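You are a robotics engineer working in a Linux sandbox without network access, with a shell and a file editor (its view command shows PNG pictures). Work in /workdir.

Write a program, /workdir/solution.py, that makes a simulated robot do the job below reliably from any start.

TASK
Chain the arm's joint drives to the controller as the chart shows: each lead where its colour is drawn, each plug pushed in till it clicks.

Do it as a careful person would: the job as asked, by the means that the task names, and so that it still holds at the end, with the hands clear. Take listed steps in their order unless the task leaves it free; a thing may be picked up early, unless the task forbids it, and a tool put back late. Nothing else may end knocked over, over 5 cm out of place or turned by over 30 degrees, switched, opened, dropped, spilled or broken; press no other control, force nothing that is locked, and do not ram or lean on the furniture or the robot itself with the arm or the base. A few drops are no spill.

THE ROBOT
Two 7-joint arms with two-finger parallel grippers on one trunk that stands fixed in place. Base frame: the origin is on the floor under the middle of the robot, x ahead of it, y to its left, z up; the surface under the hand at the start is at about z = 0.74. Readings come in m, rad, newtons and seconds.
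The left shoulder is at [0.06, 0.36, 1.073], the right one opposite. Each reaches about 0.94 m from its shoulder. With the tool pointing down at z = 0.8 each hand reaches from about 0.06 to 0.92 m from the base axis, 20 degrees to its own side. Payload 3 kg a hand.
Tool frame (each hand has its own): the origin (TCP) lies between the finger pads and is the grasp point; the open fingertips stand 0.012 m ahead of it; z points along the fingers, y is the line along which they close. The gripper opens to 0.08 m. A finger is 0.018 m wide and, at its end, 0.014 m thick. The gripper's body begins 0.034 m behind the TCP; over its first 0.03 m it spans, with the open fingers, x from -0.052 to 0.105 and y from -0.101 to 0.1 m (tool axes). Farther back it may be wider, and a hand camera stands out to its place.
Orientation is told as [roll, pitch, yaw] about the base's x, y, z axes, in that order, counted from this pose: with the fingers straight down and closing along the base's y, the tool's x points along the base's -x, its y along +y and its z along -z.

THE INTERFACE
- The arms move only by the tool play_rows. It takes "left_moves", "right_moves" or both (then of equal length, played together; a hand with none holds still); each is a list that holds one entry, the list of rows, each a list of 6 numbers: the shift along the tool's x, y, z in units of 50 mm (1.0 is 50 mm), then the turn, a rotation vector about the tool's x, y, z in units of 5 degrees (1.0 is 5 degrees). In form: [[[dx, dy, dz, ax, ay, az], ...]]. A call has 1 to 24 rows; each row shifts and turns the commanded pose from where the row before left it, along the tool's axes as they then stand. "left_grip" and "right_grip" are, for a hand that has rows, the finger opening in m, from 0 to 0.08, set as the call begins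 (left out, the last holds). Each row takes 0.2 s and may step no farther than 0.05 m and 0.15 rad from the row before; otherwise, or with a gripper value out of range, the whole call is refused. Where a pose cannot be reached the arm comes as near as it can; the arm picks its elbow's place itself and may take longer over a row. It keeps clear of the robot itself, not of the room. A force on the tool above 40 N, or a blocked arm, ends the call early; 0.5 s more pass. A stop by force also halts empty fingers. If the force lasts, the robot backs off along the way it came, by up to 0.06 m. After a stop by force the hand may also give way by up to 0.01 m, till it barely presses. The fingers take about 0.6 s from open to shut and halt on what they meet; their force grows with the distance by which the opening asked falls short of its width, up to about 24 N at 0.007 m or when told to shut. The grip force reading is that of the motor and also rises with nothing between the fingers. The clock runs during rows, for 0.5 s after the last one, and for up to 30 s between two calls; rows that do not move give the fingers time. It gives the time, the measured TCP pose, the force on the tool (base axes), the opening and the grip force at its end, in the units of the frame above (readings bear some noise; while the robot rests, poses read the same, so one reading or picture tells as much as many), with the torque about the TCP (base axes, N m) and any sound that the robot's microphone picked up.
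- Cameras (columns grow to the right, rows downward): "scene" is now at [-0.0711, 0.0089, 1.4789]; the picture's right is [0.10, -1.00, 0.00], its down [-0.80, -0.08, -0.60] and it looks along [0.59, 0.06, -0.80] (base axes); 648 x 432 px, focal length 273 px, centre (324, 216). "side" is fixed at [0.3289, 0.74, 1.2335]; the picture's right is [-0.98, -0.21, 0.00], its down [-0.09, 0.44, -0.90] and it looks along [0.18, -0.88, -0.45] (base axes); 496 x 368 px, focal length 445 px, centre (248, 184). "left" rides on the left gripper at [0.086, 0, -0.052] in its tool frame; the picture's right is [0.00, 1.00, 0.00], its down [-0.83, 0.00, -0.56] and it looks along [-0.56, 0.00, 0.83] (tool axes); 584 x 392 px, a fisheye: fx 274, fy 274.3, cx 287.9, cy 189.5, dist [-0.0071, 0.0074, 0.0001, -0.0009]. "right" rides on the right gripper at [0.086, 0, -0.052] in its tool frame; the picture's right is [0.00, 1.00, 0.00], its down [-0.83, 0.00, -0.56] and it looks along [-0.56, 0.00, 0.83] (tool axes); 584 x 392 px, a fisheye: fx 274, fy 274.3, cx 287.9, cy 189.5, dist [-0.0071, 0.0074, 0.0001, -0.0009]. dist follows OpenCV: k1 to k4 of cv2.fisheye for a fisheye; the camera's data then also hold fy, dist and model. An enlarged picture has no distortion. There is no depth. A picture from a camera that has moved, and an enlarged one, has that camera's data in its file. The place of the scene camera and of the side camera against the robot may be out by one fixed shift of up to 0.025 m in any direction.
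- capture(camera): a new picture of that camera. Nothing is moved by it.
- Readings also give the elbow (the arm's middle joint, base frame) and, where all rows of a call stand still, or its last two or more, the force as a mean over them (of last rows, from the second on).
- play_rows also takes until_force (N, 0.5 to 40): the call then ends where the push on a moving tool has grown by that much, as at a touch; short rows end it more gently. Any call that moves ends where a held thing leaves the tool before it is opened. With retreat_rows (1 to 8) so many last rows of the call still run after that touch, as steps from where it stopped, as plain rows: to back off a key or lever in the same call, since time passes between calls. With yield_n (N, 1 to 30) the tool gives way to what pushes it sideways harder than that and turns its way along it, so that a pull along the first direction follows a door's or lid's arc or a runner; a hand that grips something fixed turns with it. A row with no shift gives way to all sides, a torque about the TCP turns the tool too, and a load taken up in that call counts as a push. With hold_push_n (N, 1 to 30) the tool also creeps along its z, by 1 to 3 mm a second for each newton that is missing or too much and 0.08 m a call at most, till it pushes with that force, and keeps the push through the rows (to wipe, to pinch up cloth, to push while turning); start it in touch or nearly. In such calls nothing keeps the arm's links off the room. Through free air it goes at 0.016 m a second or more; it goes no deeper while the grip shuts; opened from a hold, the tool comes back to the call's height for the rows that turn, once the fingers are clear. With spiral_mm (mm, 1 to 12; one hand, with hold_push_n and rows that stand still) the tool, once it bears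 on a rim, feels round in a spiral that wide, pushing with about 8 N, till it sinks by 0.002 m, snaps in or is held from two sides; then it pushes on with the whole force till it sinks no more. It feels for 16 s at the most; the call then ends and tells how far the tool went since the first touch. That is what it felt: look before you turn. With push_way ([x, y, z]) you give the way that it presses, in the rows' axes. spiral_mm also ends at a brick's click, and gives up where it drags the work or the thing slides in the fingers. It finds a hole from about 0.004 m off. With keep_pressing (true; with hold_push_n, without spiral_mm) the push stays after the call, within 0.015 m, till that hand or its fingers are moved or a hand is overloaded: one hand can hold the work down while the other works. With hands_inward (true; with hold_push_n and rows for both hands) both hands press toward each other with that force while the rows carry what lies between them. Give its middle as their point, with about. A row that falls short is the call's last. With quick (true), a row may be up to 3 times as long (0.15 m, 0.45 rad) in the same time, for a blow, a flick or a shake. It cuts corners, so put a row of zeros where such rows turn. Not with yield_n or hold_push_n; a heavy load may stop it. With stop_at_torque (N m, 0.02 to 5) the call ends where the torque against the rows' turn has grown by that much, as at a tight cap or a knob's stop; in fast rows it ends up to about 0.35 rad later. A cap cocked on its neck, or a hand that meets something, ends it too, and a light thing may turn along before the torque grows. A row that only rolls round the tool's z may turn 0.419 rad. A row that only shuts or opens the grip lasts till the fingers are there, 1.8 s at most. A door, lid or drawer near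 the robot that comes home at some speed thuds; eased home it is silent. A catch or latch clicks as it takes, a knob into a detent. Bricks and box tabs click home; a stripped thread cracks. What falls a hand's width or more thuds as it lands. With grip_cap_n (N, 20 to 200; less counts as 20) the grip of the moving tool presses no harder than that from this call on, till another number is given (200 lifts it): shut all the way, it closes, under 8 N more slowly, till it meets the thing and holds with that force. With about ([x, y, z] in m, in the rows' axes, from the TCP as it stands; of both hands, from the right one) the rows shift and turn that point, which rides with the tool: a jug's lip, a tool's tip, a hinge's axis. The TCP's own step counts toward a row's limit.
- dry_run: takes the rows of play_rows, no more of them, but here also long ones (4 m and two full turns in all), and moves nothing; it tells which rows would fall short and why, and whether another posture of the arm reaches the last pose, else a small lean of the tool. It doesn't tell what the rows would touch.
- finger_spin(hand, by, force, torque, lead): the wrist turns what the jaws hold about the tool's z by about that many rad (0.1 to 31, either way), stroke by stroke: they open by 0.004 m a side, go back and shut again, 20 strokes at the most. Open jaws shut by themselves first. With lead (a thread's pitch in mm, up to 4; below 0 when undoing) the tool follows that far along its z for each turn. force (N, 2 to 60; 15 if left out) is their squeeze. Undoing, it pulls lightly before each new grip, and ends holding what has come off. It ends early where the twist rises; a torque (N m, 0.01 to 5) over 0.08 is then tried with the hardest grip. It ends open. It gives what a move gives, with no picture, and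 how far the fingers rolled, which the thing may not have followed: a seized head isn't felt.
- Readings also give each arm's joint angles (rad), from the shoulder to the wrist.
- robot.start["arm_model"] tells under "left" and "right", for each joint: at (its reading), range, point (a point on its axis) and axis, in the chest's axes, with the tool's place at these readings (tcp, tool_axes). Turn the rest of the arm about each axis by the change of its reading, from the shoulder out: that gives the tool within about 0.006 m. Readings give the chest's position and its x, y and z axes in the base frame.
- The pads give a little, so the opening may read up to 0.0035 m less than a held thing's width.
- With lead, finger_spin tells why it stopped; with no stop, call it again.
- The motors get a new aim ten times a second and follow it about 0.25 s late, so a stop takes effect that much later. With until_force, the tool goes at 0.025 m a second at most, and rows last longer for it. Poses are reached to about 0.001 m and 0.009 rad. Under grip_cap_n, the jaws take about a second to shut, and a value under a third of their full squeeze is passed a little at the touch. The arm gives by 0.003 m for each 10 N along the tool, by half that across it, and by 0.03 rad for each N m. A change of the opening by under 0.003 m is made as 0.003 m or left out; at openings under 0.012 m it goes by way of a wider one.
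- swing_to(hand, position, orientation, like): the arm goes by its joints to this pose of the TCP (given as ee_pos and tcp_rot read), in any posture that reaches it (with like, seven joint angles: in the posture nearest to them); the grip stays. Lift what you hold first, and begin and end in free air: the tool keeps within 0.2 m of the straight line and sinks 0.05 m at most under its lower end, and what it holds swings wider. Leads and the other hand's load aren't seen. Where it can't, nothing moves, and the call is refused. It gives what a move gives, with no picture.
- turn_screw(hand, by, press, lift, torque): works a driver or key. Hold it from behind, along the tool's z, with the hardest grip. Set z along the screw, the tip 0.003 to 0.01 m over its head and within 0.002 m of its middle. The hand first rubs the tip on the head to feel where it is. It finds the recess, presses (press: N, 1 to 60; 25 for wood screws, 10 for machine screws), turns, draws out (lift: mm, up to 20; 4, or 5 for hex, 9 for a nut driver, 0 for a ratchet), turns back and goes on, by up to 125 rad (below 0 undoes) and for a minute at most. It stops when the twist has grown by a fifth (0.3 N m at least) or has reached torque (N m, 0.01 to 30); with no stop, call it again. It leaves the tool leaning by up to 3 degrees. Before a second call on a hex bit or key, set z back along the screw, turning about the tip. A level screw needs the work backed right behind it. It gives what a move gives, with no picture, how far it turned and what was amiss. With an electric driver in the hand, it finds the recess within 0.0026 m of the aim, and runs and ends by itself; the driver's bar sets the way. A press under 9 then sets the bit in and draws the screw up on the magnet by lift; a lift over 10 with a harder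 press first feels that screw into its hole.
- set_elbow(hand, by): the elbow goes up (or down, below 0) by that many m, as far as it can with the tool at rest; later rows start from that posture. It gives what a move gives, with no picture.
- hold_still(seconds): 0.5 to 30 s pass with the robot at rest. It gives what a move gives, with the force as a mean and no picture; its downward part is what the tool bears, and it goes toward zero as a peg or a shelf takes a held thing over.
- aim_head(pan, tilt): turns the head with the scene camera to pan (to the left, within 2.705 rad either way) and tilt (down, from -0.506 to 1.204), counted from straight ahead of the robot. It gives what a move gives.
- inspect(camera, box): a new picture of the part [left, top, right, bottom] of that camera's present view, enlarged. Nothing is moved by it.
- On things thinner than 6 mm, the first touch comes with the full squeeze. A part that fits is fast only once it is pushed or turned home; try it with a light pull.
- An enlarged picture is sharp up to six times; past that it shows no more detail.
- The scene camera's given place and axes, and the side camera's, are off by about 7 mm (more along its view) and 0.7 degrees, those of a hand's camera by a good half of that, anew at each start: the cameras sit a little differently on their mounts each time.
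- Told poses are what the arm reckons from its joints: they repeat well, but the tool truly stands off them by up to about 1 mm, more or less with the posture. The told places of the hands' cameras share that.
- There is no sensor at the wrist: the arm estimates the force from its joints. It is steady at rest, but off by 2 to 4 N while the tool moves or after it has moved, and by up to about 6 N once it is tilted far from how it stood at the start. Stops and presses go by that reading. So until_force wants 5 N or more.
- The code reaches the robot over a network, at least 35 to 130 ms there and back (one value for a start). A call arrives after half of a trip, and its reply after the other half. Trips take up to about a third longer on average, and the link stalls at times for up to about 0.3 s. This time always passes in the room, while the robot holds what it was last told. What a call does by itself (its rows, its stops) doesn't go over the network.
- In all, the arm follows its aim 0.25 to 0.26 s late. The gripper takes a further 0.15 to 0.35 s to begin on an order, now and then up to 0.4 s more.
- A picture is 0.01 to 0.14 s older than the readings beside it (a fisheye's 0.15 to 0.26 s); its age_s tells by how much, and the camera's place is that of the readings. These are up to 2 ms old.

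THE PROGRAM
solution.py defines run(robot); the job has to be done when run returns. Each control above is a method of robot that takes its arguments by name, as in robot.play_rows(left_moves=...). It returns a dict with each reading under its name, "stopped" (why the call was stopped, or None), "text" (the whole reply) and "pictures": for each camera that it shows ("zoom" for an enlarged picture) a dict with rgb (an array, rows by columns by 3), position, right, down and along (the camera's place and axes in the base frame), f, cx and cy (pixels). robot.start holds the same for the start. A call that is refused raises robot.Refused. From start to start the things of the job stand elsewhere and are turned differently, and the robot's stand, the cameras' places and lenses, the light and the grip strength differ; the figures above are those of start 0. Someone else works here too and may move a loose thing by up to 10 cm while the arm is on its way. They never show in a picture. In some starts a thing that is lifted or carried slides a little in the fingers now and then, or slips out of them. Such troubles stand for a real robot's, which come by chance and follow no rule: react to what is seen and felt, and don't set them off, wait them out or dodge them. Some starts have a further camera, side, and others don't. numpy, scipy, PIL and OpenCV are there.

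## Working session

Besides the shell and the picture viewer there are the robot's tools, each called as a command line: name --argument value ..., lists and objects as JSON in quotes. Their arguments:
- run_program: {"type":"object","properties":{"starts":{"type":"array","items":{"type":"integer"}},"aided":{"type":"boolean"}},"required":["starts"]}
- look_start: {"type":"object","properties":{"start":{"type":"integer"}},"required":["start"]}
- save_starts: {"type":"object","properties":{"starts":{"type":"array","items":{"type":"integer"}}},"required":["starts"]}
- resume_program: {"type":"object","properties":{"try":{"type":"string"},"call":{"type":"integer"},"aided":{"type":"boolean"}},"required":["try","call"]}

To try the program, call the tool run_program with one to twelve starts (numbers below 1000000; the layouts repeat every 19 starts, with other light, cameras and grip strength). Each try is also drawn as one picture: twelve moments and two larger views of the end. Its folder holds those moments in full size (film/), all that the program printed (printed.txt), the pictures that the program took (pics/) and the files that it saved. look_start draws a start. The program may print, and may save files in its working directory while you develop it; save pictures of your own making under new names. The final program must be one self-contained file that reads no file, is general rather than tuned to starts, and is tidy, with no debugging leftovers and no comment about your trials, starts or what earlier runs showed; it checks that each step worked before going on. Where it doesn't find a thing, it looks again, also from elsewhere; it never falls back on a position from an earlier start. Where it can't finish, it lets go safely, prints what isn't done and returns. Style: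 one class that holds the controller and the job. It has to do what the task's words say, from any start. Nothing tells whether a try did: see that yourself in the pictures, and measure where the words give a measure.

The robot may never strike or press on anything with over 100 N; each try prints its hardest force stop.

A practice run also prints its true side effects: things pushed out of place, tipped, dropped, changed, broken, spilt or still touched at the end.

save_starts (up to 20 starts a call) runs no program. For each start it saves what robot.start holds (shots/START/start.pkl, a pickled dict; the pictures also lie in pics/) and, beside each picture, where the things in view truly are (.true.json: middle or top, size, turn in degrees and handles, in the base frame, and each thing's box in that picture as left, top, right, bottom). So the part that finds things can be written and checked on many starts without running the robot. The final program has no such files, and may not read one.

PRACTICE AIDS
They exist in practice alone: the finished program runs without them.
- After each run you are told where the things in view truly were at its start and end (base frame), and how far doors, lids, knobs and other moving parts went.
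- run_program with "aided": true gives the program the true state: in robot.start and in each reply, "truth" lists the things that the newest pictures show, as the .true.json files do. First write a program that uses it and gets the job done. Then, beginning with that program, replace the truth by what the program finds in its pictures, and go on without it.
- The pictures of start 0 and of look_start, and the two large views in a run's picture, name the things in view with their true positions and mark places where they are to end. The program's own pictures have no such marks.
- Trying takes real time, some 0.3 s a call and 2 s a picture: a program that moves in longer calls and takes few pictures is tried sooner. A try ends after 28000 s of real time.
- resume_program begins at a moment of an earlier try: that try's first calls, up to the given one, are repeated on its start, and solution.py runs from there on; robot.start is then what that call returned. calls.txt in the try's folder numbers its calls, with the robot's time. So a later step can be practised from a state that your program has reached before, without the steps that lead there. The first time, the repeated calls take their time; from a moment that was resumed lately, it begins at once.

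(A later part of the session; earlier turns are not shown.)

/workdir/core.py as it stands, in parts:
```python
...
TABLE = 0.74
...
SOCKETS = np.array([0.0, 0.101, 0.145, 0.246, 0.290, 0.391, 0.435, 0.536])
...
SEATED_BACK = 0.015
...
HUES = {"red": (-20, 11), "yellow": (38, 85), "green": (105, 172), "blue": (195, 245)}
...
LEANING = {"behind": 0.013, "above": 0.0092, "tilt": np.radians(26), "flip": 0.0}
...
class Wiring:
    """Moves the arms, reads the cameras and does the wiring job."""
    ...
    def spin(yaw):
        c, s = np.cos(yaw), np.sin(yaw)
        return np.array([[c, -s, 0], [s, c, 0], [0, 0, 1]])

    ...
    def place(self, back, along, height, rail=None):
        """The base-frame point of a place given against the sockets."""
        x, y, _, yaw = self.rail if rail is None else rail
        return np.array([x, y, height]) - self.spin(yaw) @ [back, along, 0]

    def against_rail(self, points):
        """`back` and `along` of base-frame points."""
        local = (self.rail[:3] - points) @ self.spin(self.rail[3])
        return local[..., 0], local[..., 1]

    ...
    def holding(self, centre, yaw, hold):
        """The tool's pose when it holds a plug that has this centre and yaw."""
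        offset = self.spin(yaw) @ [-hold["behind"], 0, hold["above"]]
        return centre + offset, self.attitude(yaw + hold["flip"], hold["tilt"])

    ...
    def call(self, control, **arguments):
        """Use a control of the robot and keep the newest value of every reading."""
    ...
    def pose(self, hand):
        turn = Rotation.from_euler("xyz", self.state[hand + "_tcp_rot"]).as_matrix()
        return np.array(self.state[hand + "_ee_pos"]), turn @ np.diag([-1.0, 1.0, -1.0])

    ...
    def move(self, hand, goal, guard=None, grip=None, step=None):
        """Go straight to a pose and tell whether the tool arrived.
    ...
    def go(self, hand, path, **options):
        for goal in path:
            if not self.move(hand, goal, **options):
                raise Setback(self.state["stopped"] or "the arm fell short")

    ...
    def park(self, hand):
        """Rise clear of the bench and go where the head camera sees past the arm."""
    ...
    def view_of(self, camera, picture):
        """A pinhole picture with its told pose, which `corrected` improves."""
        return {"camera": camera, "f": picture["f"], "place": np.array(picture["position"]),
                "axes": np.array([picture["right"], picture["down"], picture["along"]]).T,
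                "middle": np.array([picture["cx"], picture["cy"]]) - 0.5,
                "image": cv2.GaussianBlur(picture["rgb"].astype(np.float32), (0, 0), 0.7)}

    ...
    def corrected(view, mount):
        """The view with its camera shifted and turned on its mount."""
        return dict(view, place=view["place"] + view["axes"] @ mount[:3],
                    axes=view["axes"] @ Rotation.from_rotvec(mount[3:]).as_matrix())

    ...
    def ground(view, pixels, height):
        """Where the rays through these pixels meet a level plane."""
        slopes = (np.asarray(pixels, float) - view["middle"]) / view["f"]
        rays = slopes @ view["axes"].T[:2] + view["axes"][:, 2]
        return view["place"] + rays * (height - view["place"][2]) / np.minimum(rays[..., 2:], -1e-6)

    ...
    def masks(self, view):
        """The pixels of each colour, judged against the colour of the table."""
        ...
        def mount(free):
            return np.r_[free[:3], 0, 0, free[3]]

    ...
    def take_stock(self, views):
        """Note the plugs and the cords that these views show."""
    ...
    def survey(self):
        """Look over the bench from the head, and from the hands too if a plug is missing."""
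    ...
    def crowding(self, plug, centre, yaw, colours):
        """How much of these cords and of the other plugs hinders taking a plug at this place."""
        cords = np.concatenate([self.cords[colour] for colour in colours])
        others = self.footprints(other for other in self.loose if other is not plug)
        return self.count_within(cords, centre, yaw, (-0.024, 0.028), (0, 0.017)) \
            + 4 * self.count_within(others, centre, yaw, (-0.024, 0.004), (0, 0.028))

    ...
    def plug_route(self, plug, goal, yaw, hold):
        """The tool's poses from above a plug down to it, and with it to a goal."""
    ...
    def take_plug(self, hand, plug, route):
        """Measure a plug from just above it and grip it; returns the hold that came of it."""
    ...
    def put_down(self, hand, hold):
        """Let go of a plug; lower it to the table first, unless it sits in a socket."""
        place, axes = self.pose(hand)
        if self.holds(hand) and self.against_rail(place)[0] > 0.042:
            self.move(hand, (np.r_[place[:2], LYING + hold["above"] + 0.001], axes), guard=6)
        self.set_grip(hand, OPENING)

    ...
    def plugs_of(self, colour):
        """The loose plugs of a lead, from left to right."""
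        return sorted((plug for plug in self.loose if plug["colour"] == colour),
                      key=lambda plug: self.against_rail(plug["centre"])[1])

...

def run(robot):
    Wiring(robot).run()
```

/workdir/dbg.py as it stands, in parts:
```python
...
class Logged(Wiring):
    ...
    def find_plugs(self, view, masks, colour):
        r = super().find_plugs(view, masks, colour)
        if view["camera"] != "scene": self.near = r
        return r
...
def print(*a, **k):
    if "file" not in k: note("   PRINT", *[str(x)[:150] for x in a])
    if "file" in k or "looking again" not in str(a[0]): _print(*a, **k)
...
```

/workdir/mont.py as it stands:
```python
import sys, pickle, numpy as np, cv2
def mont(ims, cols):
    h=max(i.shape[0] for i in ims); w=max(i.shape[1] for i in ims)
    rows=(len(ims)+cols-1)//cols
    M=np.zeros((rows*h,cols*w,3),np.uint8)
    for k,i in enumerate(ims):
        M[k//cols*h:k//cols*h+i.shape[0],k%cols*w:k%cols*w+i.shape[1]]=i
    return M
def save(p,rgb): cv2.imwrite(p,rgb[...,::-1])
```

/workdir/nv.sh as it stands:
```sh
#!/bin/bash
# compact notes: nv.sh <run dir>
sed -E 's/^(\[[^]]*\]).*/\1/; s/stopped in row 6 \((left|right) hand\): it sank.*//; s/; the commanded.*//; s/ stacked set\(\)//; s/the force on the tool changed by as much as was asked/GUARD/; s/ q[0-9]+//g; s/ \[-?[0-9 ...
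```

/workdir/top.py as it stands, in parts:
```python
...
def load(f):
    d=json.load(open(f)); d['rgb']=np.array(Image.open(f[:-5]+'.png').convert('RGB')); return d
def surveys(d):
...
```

View /workdir/view/m1.png

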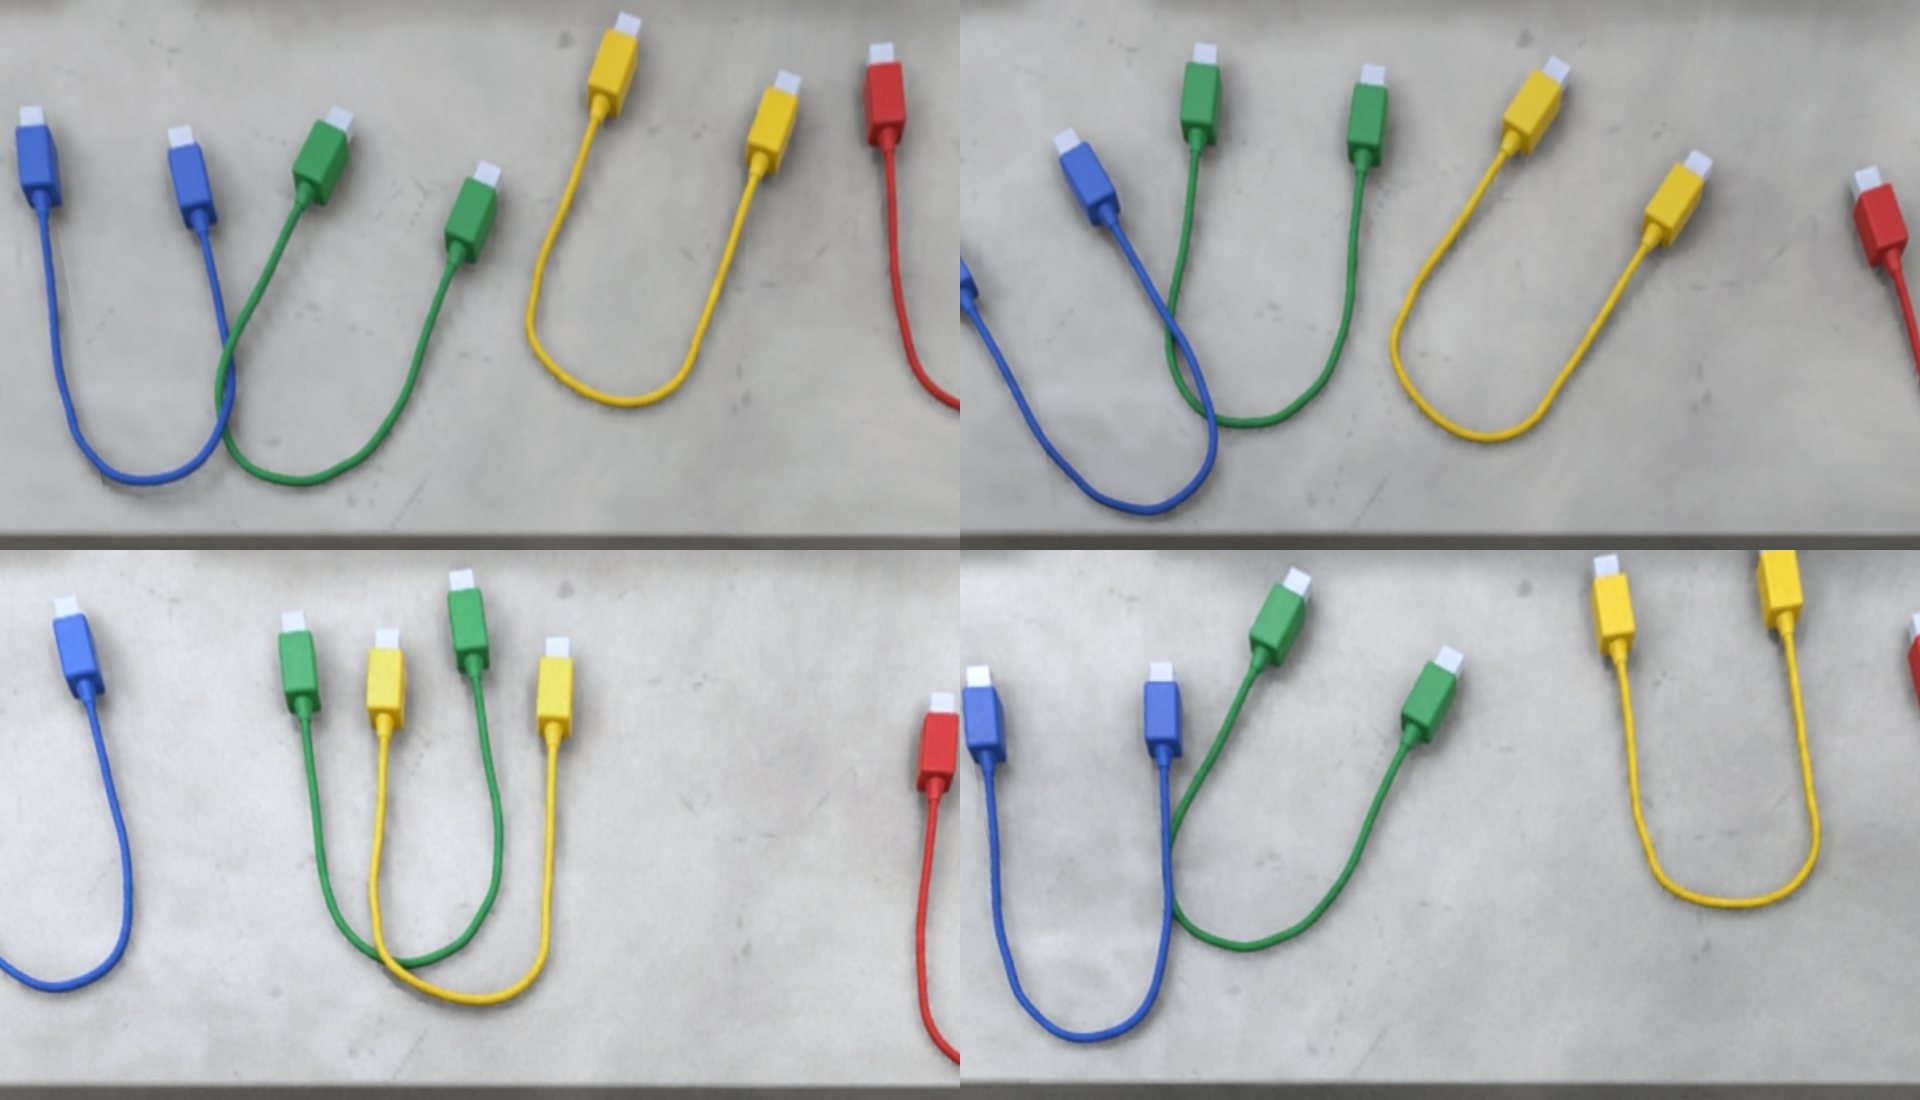

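```bash
cd /workdir && for s in 1 3 7 8 10 12 13 14 15 16; do echo "== $s $(grep -c CARRY runs/019_start$s/notes.txt) carries"; ./nv.sh runs/019_start$s 420 | tail -n +2 | grep "!\|miss\|SHIFT\|no hand\|PRINT.*lead:\|False\|d[lr] \|hang" ; done; grep -h "^fit_rail\|^rail" runs/019_*/notes.txt | cut -c1-130
```

```text
== 1 6 carries
== 3 6 carries
[503s r 586s] CARRY green to 485 | cord left [193. -76.] b242 moved 1.3 hang 0.218
== 7 7 carries
[639s r 739s] SHIFT Y(75,-13 y27) to 0 | take left Y(75,-13 y27) j6 0.084
[669s r 779s] CARRY yellow to 0 | cord left [161. | 40.] b168 moved 0.6 hang 0.111
[716s r 864s] SHIFT Y(227,-23 y92) to 0 | take right Y(227,-23 y92) w 0.0161 z 0.7581 j6 0.667
[757s r 922s] CARRY yellow to 0 | cord left [173. | 27.] b170 moved 0.8 hang 0.113 w 0.003
== 8 7 carries
[105s r 121s] CARRY red to -115 {('red', 'yellow')} | cord left [335. 427.] b217 moved 1.7 hang 0.210
[660s r 824s] SHIFT G(76,549 y-27) to 536 | take right G(77,549 y-28) j6 0.147
[690s r 865s] CARRY green to 536 | cord right [160. 494.] b168 moved 0.7 hang 0.111
== 10 5 carries
== 12 6 carries
[602s r 719s] SEAT R(62,394 y-21) in 5 | take right R(64,394 y-20) w 0.0165 z 0.7564 j6 0.164 | ! | push False back 28.1 along -1.9 z +10.2 | PRINT red lead: the plug did not click; looking again
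== 13 5 carries
[98s r 109s] CARRY yellow to 50 {('yellow', 'green')} | cord left [258. 241.] b242 moved 1.0 hang 0.190
== 14 6 carries
[229s r 271s] CARRY blue to 195 | dr | dl | dr | dl | dr | dr | dr | dr | dr | cord left [314. 123.] b242 moved 2.2 hang 0.233
== 15 9 carries
[586s r 716s] SHIFT Y(77,-15 y28) to 0 | take left Y(78,-15 y28) w 0.016 z 0.7580 j6 0.229
[617s r 757s] CARRY yellow to 0 | cord left [157. | 38.] b169 moved 0.4 hang 0.112 w 0.003
[664s r 848s] SHIFT Y(75,-7 y14 e2,1,-2 t89 h16) to 0 | take left Y(75,-6 y15 e1,-0,1 t89 h16) w 0.016 z 0.7572 j6 0.227
[693s r 890s] CARRY yellow to 0 | cord left [169. | 21.] b168 moved 0.6 hang 0.111 w 0.003
[818s r 1083s] SHIFT G(79,549 y-28) to 536 | take right G(79,550 y-28) w 0.016 z 0.7582 j6 0.152
[849s r 1130s] CARRY green to 536 | cord right [162. 494.] b170 moved 1.0 hang 0.113
[896s r 1190s] SHIFT G(67,550 y-17) to 536 | take right G(67,551 y-17) w 0.016 z 0.7570 j6 0.173
== 16 6 carries
[594s r 743s] SHIFT Y(77,-12 y26) to 0 | take left Y(77,-13 y28) w 0.016 z 0.7575 j6 0.145
[621s r 783s] CARRY yellow to 0 | cord left [161. | 41.] b168 moved 0.9 hang 0.111
fit_rail [0, 1, 2, 5, 6, 7] [-0.7  0.3 -1.4 -0.1 -2.  -0.4  0.9  0.4  1.3  0.2  1.2 -0.4]
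rail [659.3 288.4 773.4   1.1] scene [ 3.4  2.6 14.  -3.7  3.2  9. ]
fit_rail [0, 1, 2, 5, 6, 7] [ 1.4 -0.9  0.5  0.2  1.1  0.9 -2.1 -0.1 -1.3 -0.2 -0.4 -0.1]
rail [ 7.120e+02  2.874e+02  7.748e+02 -2.000e-01] scene [ 1.2  0.2  9.8 -1.3  6.9  1.8]
fit_rail [2, 1, 0, 6, 5, 7] [-0.5 -0.3 -0.5 -0.1 -0.3  0.3  0.6  0.1  0.1  0.   0.8 -0.2]
rail [ 6.619e+02  2.385e+02  7.744e+02 -1.000e-01] scene [-3.2 -6.2 10.7  5.1  2.8  1.9]
fit_rail [2, 1, 0, 1, 5, 6, 7] [  0.6   0.1   0.4  -0.1   1.6  -0.5 -85.3  12.2  -0.8  -0.4  -0.4  -0.1
rail [660.1 287.4 774.2   1.6] scene [ 4.9  4.5 25.8 -6.   6.3 -0. ]
fit_rail [0, 1, 2, 6, 5, 7] [-0.7 -0.4 -0.8  0.3 -0.8  0.6  0.6 -0.5  0.5 -1.1  1.3  0.8]
rail [560.3 387.6 774.3   2.4] scene [-8.   7.7 24.5 -7.6 -5.7  5.1]
fit_rail [0, 1, 2, 5, 6, 7] [-1.9  0.1 -1.1 -0.  -0.5 -0.4  0.9 -0.1  1.7  0.3  0.8 -0. ]
rail [561.9 238.9 774.5  -1.4] scene [-5.7  1.5 14.7 -1.7  2.5 -4.5]
fit_rail [0, 1, 2, 5, 6, 7] [-0.6  0.9 -0.6 -0.5 -0.9 -0.7  0.5  0.6  0.6  0.4  1.5 -0.8]
rail [ 5.605e+02  2.870e+02  7.743e+02 -6.000e-01] scene [  7.2  11.6   9.5 -11.    2.5   1.4]
fit_rail [0, 1, 2, 7, 5, 6] [-2.4 -0.3 -2.3  0.3 -1.8  0.   1.9  0.2  1.5  0.7  3.4 -1.3]
rail [712.5 287.1 774.3  -2.1] scene [-1.3  0.3  8.  -1.3 -7.3 -2.8]
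fit_rail [1, 2, 0, 5, 6, 7] [-0.4  0.1  0.1  0.3  0.2 -0.  -0.  -0.6 -0.  -0.2  0.1  0.4]
rail [5.095e+02 3.886e+02 7.740e+02 6.000e-01] scene [-12.2  10.3   4.8  -8.8   8.6  -1.1]
fit_rail [1, 2, 0, 5, 6, 7, 6] [-1.3 -0.2 -1.2 -0.5 -0.6  0.4  0.1 -0.6  0.2 -0.3  1.3 -0.1 90.8  9.9]
rail [5.094e+02 2.385e+02 7.746e+02 2.000e-01] scene [-12.   10.1   0.6  -8.8  -0.2  13.1]
fit_rail [2, 1, 0, 5, 6, 7] [ 0.  -1.1  0.1 -0.2  0.   2.   0.4 -1.7 -0.8  0.2  0.1  1.1]
rail [559.6 187.9 773.9   1.6] scene [  8.4  13.1  13.1 -12.4  -0.1 -14.5]
```

```bash
cd /workdir && python3 top.py runs/019_start15 ":15" 3
```

```text
22 15
```

View /workdir/view/m1.png

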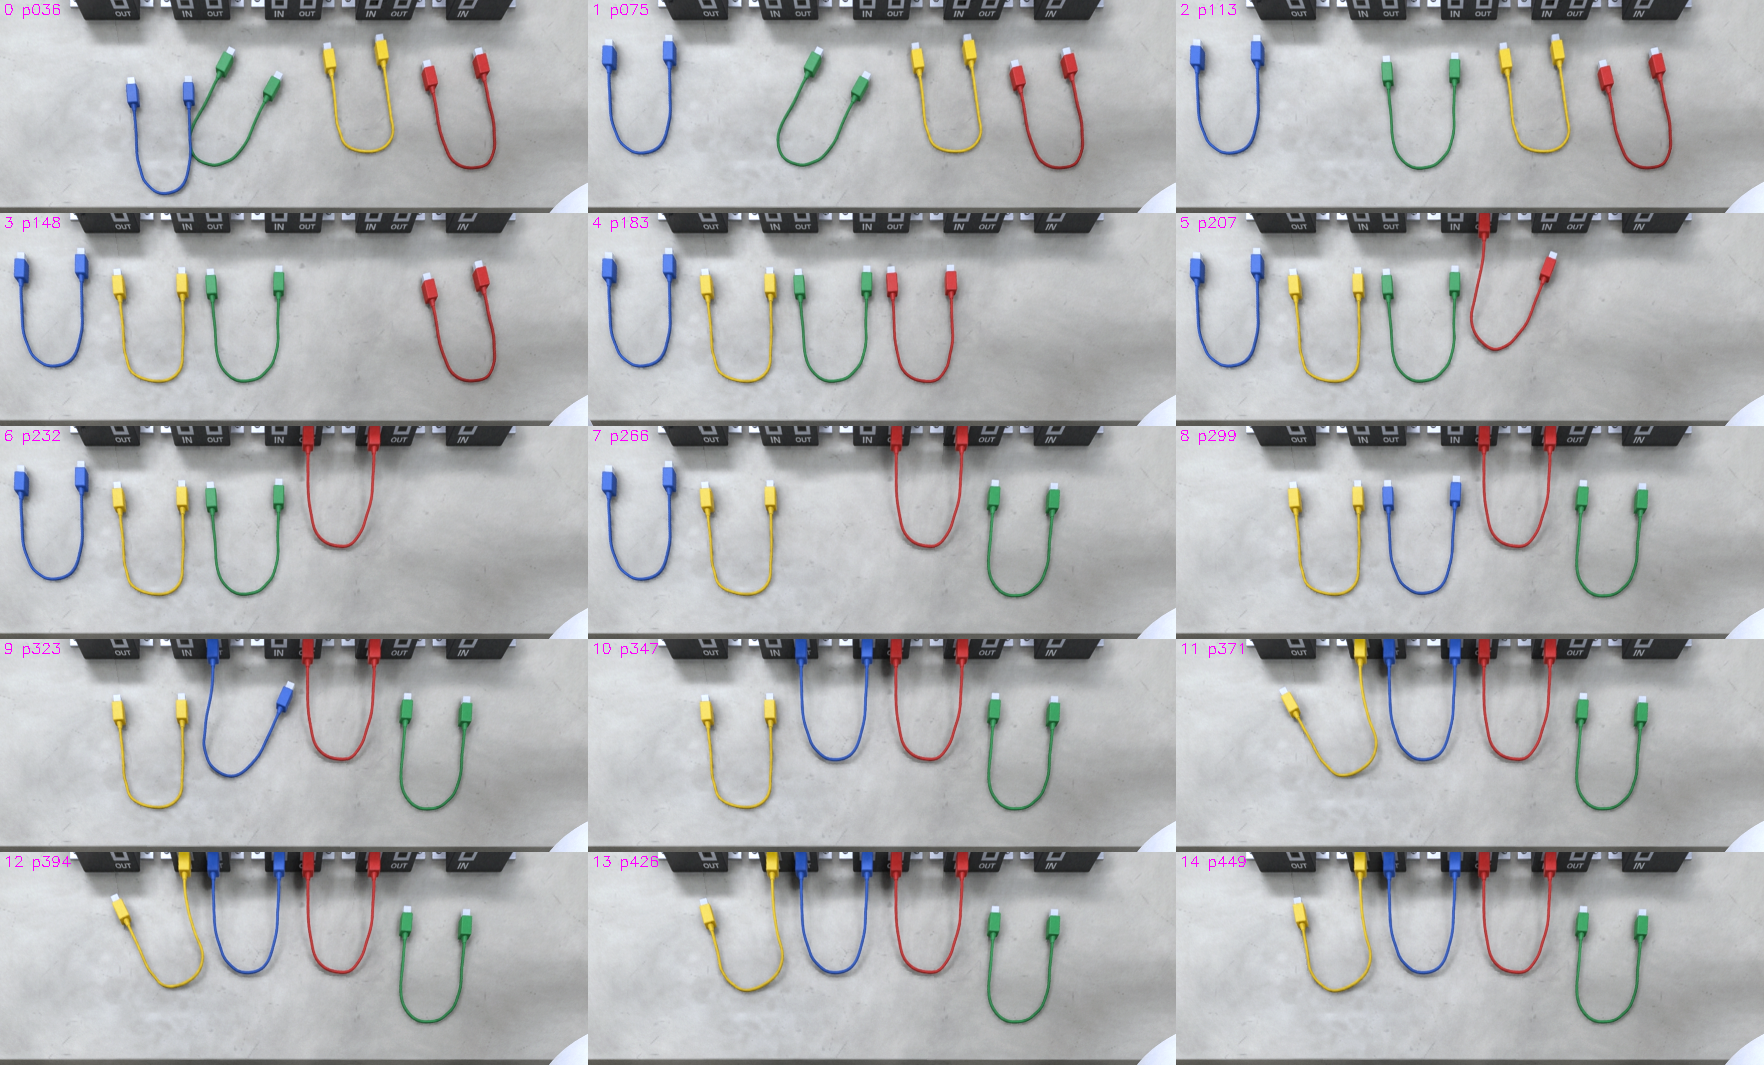

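```bash
cd /workdir && grep -n "push False" -B5 -A9 runs/019_start12/notes.txt | cut -c1-260; python3 top.py runs/019_start7 "12:21" 3; cat > vt4.py <<'EOF'
from top import *
w,S=surveys('runs/019_start15'); w.clicked={1,2,3,4,5}
V=[w.corrected(w.view_of('scene',load(f)),w.mount['scene']) for f,_ in S[11]]
for v in V:
    m=w.masks(v); b,a=w.against_rail(w.ground(v,[[0,216],[647,216]],TABLE)); print(np.round(a,3),[np.round(np.array(w.against_rail(p['centre']))*1e3).tolist() for p in w.find_plugs(v,m,'yellow')])
w.take_stock(V); p=w.plugs_of('yellow')[0]; print(w.crowding(p,p['centre'],p['yaw'],HUES), w.filled)
EOF
python3 vt4.py
```

```text
48-   push True back 29.5 along -0.9 z +8.9 [0.0072, 0.0002, 0.0004] w 0.0163
49-[602s real 719s] clicked [0, 1, 2, 3, 4] filled [0, 1, 2, 3, 4] R(62,394 y-21 q98 e1,2,-1) G(86,443 y-2 q92 e2,-0,-0) G(85,536 y0 q89 e1,0,-0)
50- SEAT R(62,394 y-21 q98 e1,2,-1) in 5
51-   take right R(64,394 y-20 q99 e-0,1,-1) w 0.0165 z 0.7564 j6 0.164
52-   ! play_rows t=658.3 heard=None stopped in row 6 (right hand): it sank and bears again, or is held from two sides; the commanded pose is now the measured one 
53:   push False back 28.1 along -1.9 z +10.2 [0.0035, 0.0023, -0.0003] w 0.0165
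54-   PRINT red lead: the plug did not click; looking again
55-[672s real 844s] clicked [0, 1, 2, 3, 4] filled [0, 1, 2, 3, 4] R(68,398 y-27 q97 e1,2,0) G(86,443 y-2 q92 e2,-0,-0) G(85,536 y0 q89 e1,0,-1)
56- SEAT R(68,398 y-27 q97 e1,2,0) in 5
57-   take left R(68,398 y-27 q98 e0,-0,0) w 0.0165 z 0.7563 j6 0.099
58-   ! play_rows t=699.6 heard=snap stopped in row 6 (left hand): it sank and bears again, or is held from two sides; the commanded pose is now the measured one 
59-   push True back 28.6 along +0.5 z +9.4 [0.0087, -0.0004, 0.0003] w 0.0165
60-[711s real 900s] clicked [0, 1, 2, 3, 4, 5] filled [0, 1, 2, 3, 4, 5] G(86,443 y-2 q91 e2,-0,-0) G(85,536 y0 q89 e1,0,-0)
61- SEAT G(86,443 y-2 q91 e2,-0,-0) in 6
62-   take right G(87,443 y-1 q97 e0,1,0) w 0.0163 z 0.7572 j6 -0.421
18 6
[-0.344  0.172] [[-9.0, 96.0], [77.0, -16.0]]
[0.009 0.531] [[-9.0, 95.0]]
[0.353 0.876] []
7 {1, 2, 3, 4, 5}
```

View /workdir/view/m1.png

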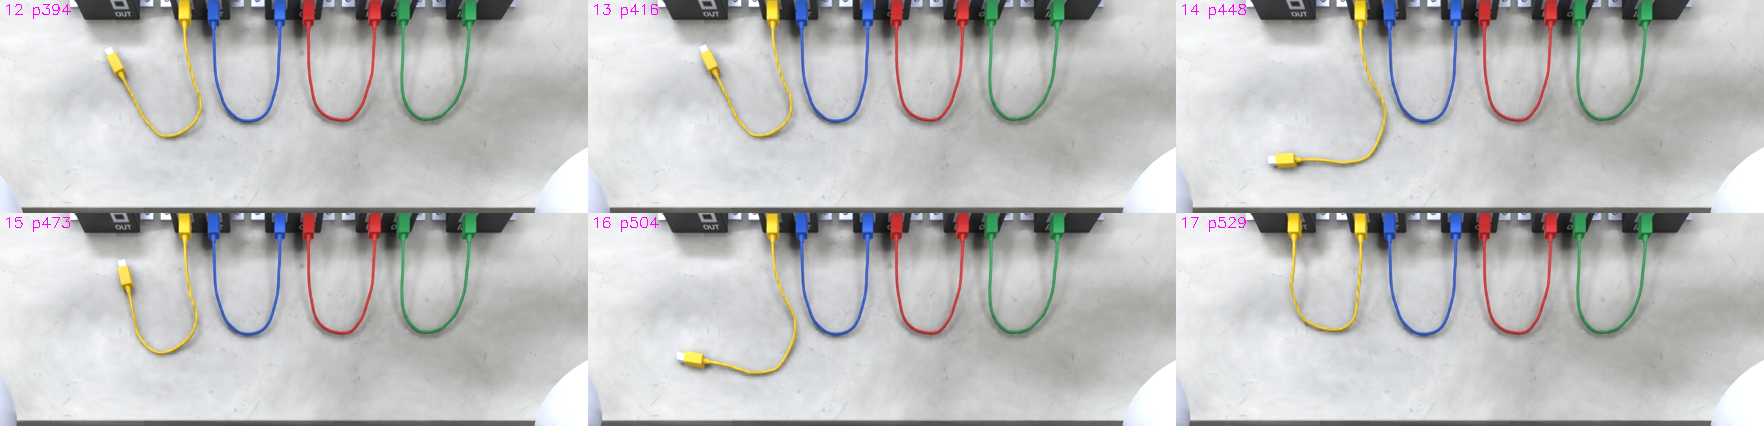

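```bash
cd /workdir && n=$(grep -n "'spiral_mm': 8" runs/019_start12/calls.log | head -1 | cut -d: -f1); sed -n "$((n-7)),$((n+3))p" runs/019_start12/calls.log | sed -E 's/left_[^|]*\|//g; s/chest[^|]*\|//g; s/right_(joint angles|elbow|moment)[^|]*\|//g; s/right joints[^|]*\|//; s/right_//g; s/push_way[^}]*//' | cut -c1-420; grep -c . runs/019_start12/calls.txt; grep -h "push " runs/019_start*/notes.txt | awk '{print $2, $6}' | sort -k2 -n | awk '{printf "%s%s ", ($1=="False"?"F":""), $2}'; echo; grep -h "^calib" runs/019_start{12,18}/notes.txt; grep "push \|take " runs/019_start12/notes.txt | cut -c1-110
```

```text
325 play_rows {'moves': 1, 'grip': 0.0} clock: 616.5 |          ee_pos: [0.5855, -0.1524, 0.7564] | tcp_rot: [0.002, -0.457, -0.361] | wrist_force: [-1.3, -0.9, 2.7] | mean force: [-1.0, -0.67, 2.74] |  grip_width: 0.0165 | finger_force: 25.8 |      head pan, tilt: [0.0, 0.881]
326 play_rows {'moves': 3, 'until_force': 10} clock: 618.0 |         ee_pos: [0.5871, -0.1513, 0.7766] | tcp_rot: [-0.002, -0.451, -0.368] | wrist_force: [-0.7, -0.5, -0.8] |  grip_width: 0.0165 | finger_force: 26.1 |      head pan, tilt: [0.0, 0.881]
327 play_rows {'moves': 4, 'until_force': 10} clock: 619.9 |         ee_pos: [0.5715, -0.1511, 0.8036] | tcp_rot: [-0.002, -0.45, -0.377] | wrist_force: [-1.5, -1.8, 0.5] |  grip_width: 0.0165 | finger_force: 26.1 |      head pan, tilt: [0.0, 0.881]
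328 play_rows {'moves': 5, 'until_force': 10} clock: 621.5 |         ee_pos: [0.5891, -0.1529, 0.8044] | tcp_rot: [0.003, -0.459, -0.005] | wrist_force: [-0.3, -1.8, 1.3] |  grip_width: 0.0165 | finger_force: 25.9 |      head pan, tilt: [0.0, 0.881]
329 play_rows {'moves': 3, 'until_force': 10} clock: 623.0 |         ee_pos: [0.6044, -0.1526, 0.791] | tcp_rot: [0.003, -0.459, 0.003] | wrist_force: [-1.5, -1.6, 0.0] |  grip_width: 0.0165 | finger_force: 25.9 |      head pan, tilt: [0.0, 0.881]
330 play_rows {'moves': 2, 'until_force': 8} clock: 624.2 |         ee_pos: [0.6178, -0.1524, 0.7827] | tcp_rot: [0.003, -0.45, -0.007] | wrist_force: [-0.2, 0.5, 1.7] |  grip_width: 0.0165 | finger_force: 26.1 |      head pan, tilt: [0.0, 0.881]
331 play_rows {'moves': 6, 'hold_push_n': 28, 'spiral_mm': 5, '} clock: 642.2 |          ee_pos: [0.6308, -0.1528, 0.7849] | tcp_rot: [0.012, -0.447, 0.007] | wrist_force: [-13.0, 3.7, 1.7] | mean force: [-8.4, -1.16, -0.35] |  grip_width: 0.0165 | finger_force: 25.8 |    the right tool went since the first touch: [0.0046, -0.0009, 0.0017] |  chest axes: [[1.0, 0.0, 0.0003]
332 play_rows {'moves': 6, 'hold_push_n': 30, 'spiral_mm': 8, '} clock: 658.3 |          ee_pos: [0.6338, -0.1506, 0.7846] | tcp_rot: [0.012, -0.413, -0.057] | wrist_force: [-2.6, -1.3, -1.5] | mean force: [-10.41, 0.07, -1.15] |  grip_width: 0.0165 | finger_force: 25.8 |    the right tool went since the first touch: [0.0035, 0.0023, -0.0003] |  chest axes: [[1.0, 0.0, -0.0001
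333 play_rows {'moves': 7, 'until_force': 30} clock: 661.5 |         ee_pos: [0.5696, -0.1524, 0.7829] | tcp_rot: [0.0, -0.453, 0.0] | wrist_force: [0.7, -1.4, -1.1] |  grip_width: 0.0163 | finger_force: 25.3 |      head pan, tilt: [0.0, 0.881]
334 play_rows {'moves': 3, 'until_force': 6} clock: 663.1 |         ee_pos: [0.5694, -0.1523, 0.7577] | tcp_rot: [0.0, -0.453, 0.0] | wrist_force: [-2.6, -2.0, -1.2] |  grip_width: 0.0163 | finger_force: 25.8 |      head pan, tilt: [0.0, 0.881]
335 play_rows {'moves': 1, 'grip': 0.025} clock: 664.7 |          ee_pos: [0.5693, -0.1524, 0.7575] | tcp_rot: [0.0, -0.453, 0.0] | wrist_force: [-0.5, -2.4, -0.3] | mean force: [-0.42, -2.31, -0.38] |  grip_width: 0.0253 | finger_force: 0.1 |      head pan, tilt: [0.0, 0.881]
423
F-2.3 F-1.9 -1.7 -1.5 -1.4 -1.3 -1.3 -1.3 F-1.2 -1.2 -1.2 -1.2 -1.1 -1.1 -1.1 -1.1 -1.0 -1.0 -1.0 -0.9 -0.9 -0.9 -0.9 -0.9 -0.9 -0.9 -0.9 -0.8 -0.8 -0.8 -0.8 -0.8 -0.8 -0.8 -0.8 -0.8 -0.7 -0.7 -0.7 -0.7 -0.6 -0.6 -0.6 -0.6 -0.5 -0.5 -0.5 -0.5 -0.5 -0.5 -0.5 -0.5 -0.4 -0.4 -0.4 -0.4 -0.3 -0.3 -0.2 -0.2 -0.2 -0.2 -0.2 -0.1 -0.1 +0.3 +0.4 +0.5 +0.6 +0.6 +0.7 +0.7 +0.8 +0.8 +0.8 +0.8 +0.9 +0.9 +1.1 +1.1 +1.1 +1.1 +1.2 +1.2 +1.2 +1.2 +1.3 +1.3 +1.3 
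calib left [ 3.7 -2.8 -1.4  0.   0.   2.3] [173.91498 164.89787 148.31796]
calib right [ 1.8 -1.8 -0.7  0.   0.   6.3] [171.38586 165.8937  148.62296]
calib left [ 1.4 -1.9 -1.8  0.   0.  -1.1] [206.07806 197.41034 178.87369]
calib right [ 5.5 -2.6  3.5  0.   0.  -0.5] [184.69472 172.84854 148.1396 ]
   take left Y(91,-5 y5 q99 e1,-0,0) w 0.0163 z 0.7569 j6 -0.435
   push True back 27.8 along +0.6 z +9.3 [0.0066, -0.0005, 0.0] w 0.0163
   take left Y(66,103 y-21 q99 e0,-0,0) w 0.0163 z 0.7574 j6 -0.304
   push True back 28.2 along +0.4 z +9.3 [0.0082, 0.0002, -0.0002] w 0.0163
   take left B(92,131 y6 q98 e0,0,1) w 0.0163 z 0.7571 j6 -0.148
   push True back 27.9 along +0.8 z +9.2 [0.0084, -0.0001, 0.0002] w 0.0163
   take right B(70,256 y-23 q98 e-0,0,-1) w 0.0165 z 0.7566 j6 0.431
   push True back 28.0 along -0.9 z +9.6 [0.0076, 0.0, 0.0004] w 0.0165
   take right R(86,288 y3 q99 e-1,1,-1) w 0.0163 z 0.7566 j6 -0.058
   push True back 29.5 along -0.9 z +8.9 [0.0072, 0.0002, 0.0004] w 0.0163
   take right R(64,394 y-20 q99 e-0,1,-1) w 0.0165 z 0.7564 j6 0.164
   push False back 28.1 along -1.9 z +10.2 [0.0035, 0.0023, -0.0003] w 0.0165
   take left R(68,398 y-27 q98 e0,-0,0) w 0.0165 z 0.7563 j6 0.099
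   push True back 28.6 along +0.5 z +9.4 [0.0087, -0.0004, 0.0003] w 0.0165
   take right G(87,443 y-1 q97 e0,1,0) w 0.0163 z 0.7572 j6 -0.421
   push True back 27.7 along -0.4 z +10.1 [0.0085, 0.0004, 0.0003] w 0.0163
   take right G(71,546 y-24 q97 e0,1,1) w 0.0163 z 0.7564 j6 -0.293
   push True back 28.3 along -0.5 z +8.9 [0.0084, 0.0, 0.0002] w 0.0165
```

```bash
cd /workdir && grep -n " 60[0-3]\.[0-9] s" runs/019_start12/calls.txt; python3 - <<'EOF'
import pickle,numpy as np
c=pickle.load(open('runs/019_start12/calib.pkl','rb'))
open('exp_rock.py','w').write('''

def run(robot):
    from numpy import array
    w = Wiring(robot)
    w.__dict__.update(%s)
    w.lens.update({c: robot.capture(camera=c)["pictures"][c] for c in ("scene", "left", "right")})
    w.call("hold_still", seconds=0.5)
    w.clicked = {0, 1, 2, 3, 4}
    hand, socket, yaw = "right", 5, w.rail[3]
    def say(tag):
        p = w.pose(hand)[0]; b, a = w.against_rail(p)
        tr = [q for q in w.call("capture", camera="scene").get("truth", []) if q["name"] == "network plug"]
        q = min(tr, key=lambda q: np.linalg.norm(q["centre"] - p)) if tr else {}
        print(tag, "back %%.1f along %%+.1f z %%+.1f" %% (b*1e3, 1e3*(a-SOCKETS[socket]), 1e3*(p[2]-w.rail[2])), "t=%%.0f" %% w.state["clock"], q.get("centre"), q.get("tilt"), q.get("yaw"))
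    for error in (5, -5, 9, -9, 0):
        w.survey()
        plug = w.plugs_of("red")[0]
        outside, before = (w.place(SEATED_BACK + gap, SOCKETS[socket], w.rail[2]) for gap in (0.065, 0.017))
        wrong = dict(LEANING, tilt=np.radians(26 + error), above=0.0096)
        hold = w.take_plug(hand, plug, w.plug_route(plug, before, yaw, wrong))
        hold["tilt"] = LEANING["tilt"]
        hold["above"] -= 0.03 * np.radians(error) * SIGN
        path = w.plug_route(plug, before, yaw, hold)["carry"]
        w.go(hand, path[:-1], guard=10); w.move(hand, path[-1], guard=8)
        inward = lambda: (w.spin(yaw)[:, 0] @ w.pose(hand)[1])
        r = w.call("play_rows", right_moves=[[[0.0]*6]*6], hold_push_n=28, spiral_mm=5, push_way=inward().tolist())
        say("error %%d spiral heard=%%s %%s" %% (error, r.get("heard"), r.get("the right tool went since the first touch")))
        if not r.get("heard"):
            rows = [[0.0]*6]*5 + [[0, 0, 0, 0, s * 0.3, 0] for s in (1, 1, 1, 1, -1, -1, -1, -1, -1, -1, -1, -1, 1, 1, 1, 1)] + [[0.0]*6]*2
            tip = (w.place(0, SOCKETS[socket], w.rail[2]) - w.pose(hand)[0]) @ w.pose(hand)[1]
            try:
                r = w.call("play_rows", right_moves=[rows], hold_push_n=28, push_way=inward().tolist(), about=tip.tolist())
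                say("   rock heard=%%s %%s f=%%s" %% (r.get("heard"), r["stopped"], r["right_wrist_force"]))
            except Setback as e: print(e.__cause__)
        ok = w.move(hand, w.holding(outside, yaw, hold), guard=30)
        say("   out %%s %%s %%s" %% (ok, w.state["heard"], w.state["stopped"]))
        if not ok:
            ok = w.move(hand, w.holding(outside, yaw, hold), guard=35); say("   out %%s" %% ok)
        hold["above"] = 0.0096
        w.put_down(hand, hold); w.park(hand)
SIGN = 1
''' % repr({k:({a:np.round(np.float64(b),5) for a,b in v.items()} if isinstance(v,dict) else v) for k,v in c.items()}))
EOF
cat core.py exp_rock.py > solution.py; python3 -c "import solution"
```

```text
324:324 600.2 s play_rows
325:325 601.6 s swing_to
326:326 601.7 s inspect
327:327 601.9 s inspect
328:328 602.0 s inspect
329:329 602.8 s dry_run
```

```bash
cd /workdir && sed -i 's/^SIGN = 1/SIGN = -1/' exp_rock.py && cat core.py exp_rock.py > solution.py
```

```text
(no output)
```

resume_program --try "019_start12" --call 325 --aided true

```text
start 12: the program ran to its end; ended at 850 s after 138 calls; force stops 0; side effects: none; picture: runs/020_start12/film.png
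truly, at the start (base frame, m): network lead middle [0.463, -0.03, 0.743]; network plug middle [0.566, -0.048, 0.747], turned -123.0 degrees; network plug middle [0.52, -0.118, 0.747], turned -123.0 degrees; network lead middle [0.426, 0.159, 0.745]; network plug middle [0.488, 0.244, 0.747], turned -59.0 degrees; network plug middle [0.53, 0.172, 0.748], turned -60.0 degrees; network lead middle [0.433, -0.292, 0.743]; network plug middle [0.51, -0.22, 0.747], turned -71.0 degrees; network plug middle [0.537, -0.3, 0.747], turned -71.0 degrees; network lead middle [0.47, 0.089, 0.743]; network plug middle [0.571, 0.117, 0.747], turned -96.0 degrees; network plug middle [0.56, 0.034, 0.747], turned -98.0 degrees
truly, at the end (base frame, m): network lead middle [0.552, 0.188, 0.759]; network plug middle [0.646, 0.238, 0.774], turned -90.0 degrees; network plug middle [0.646, 0.137, 0.774], turned -90.0 degrees; network lead middle [0.551, 0.042, 0.761]; network plug middle [0.646, 0.093, 0.774], turned -90.0 degrees; network plug middle [0.646, -0.008, 0.774], turned -90.0 degrees; network lead middle [0.532, -0.078, 0.752]; network plug middle [0.646, -0.052, 0.774], turned -90.0 degrees; network plug middle [0.596, -0.163, 0.747], turned -117.0 degrees; network lead middle [0.478, -0.25, 0.743]; network plug middle [0.574, -0.205, 0.747], turned -92.0 degrees; network plug middle [0.575, -0.298, 0.747], turned -90.0 degrees
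error 5 spiral heard=snap [0.0086, 0.0006, -0.0001] back 27.4 along -1.0 z +11.6 t=634 [0.645, -0.152, 0.775] 88 -90.0
   out True pop None back 92.1 along +0.4 z +11.1 t=637 [0.581, -0.154, 0.775] 90 -90.0
error -5 spiral heard=snap [0.0087, 0.0001, 0.0013] back 30.0 along -0.7 z +8.1 t=676 [0.646, -0.153, 0.774] 91 -90.0
   out True pop None back 93.4 along +0.3 z +6.0 t=679 [0.583, -0.153, 0.773] 94 -90.0
error 9 spiral heard=None [0.0035, -0.0004, -0.0012] back 31.9 along -0.1 z +14.4 t=730 [0.64, -0.153, 0.777] 84 -90.0
   rock heard=snap None f=[-29.1, -1.6, -7.9] back 22.8 along -1.0 z +12.5 t=736 [0.646, -0.152, 0.774] 89 -90.0
   out False None stopped in row 3 (right hand): the force on the tool changed by as much as was asked; the commanded pose now lies on the row's line, as far along as the tool got back 27.7 along -0.1 z +14.2 t=738 [0.643, -0.153, 0.775] 88 -90.0
   out True back 89.8 along +0.4 z +16.1 t=741 [0.581, -0.154, 0.777] 89 -90.0
error -9 spiral heard=snap [0.0115, 0.0001, 0.004] back 27.7 along -0.4 z +7.9 t=794 [0.646, -0.153, 0.773] 92 -90.0
   out True pop None back 93.9 along -0.0 z +3.8 t=798 [0.58, -0.153, 0.77] 95 -90.0
error 0 spiral heard=snap [0.0085, 0.0002, 0.0002] back 28.6 along -1.0 z +9.8 t=836 [0.646, -0.153, 0.774] 89 -90.0
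   out True pop None back 92.3 along +0.5 z +9.6 t=839 [0.583, -0.154, 0.774] 91 -90.0
```

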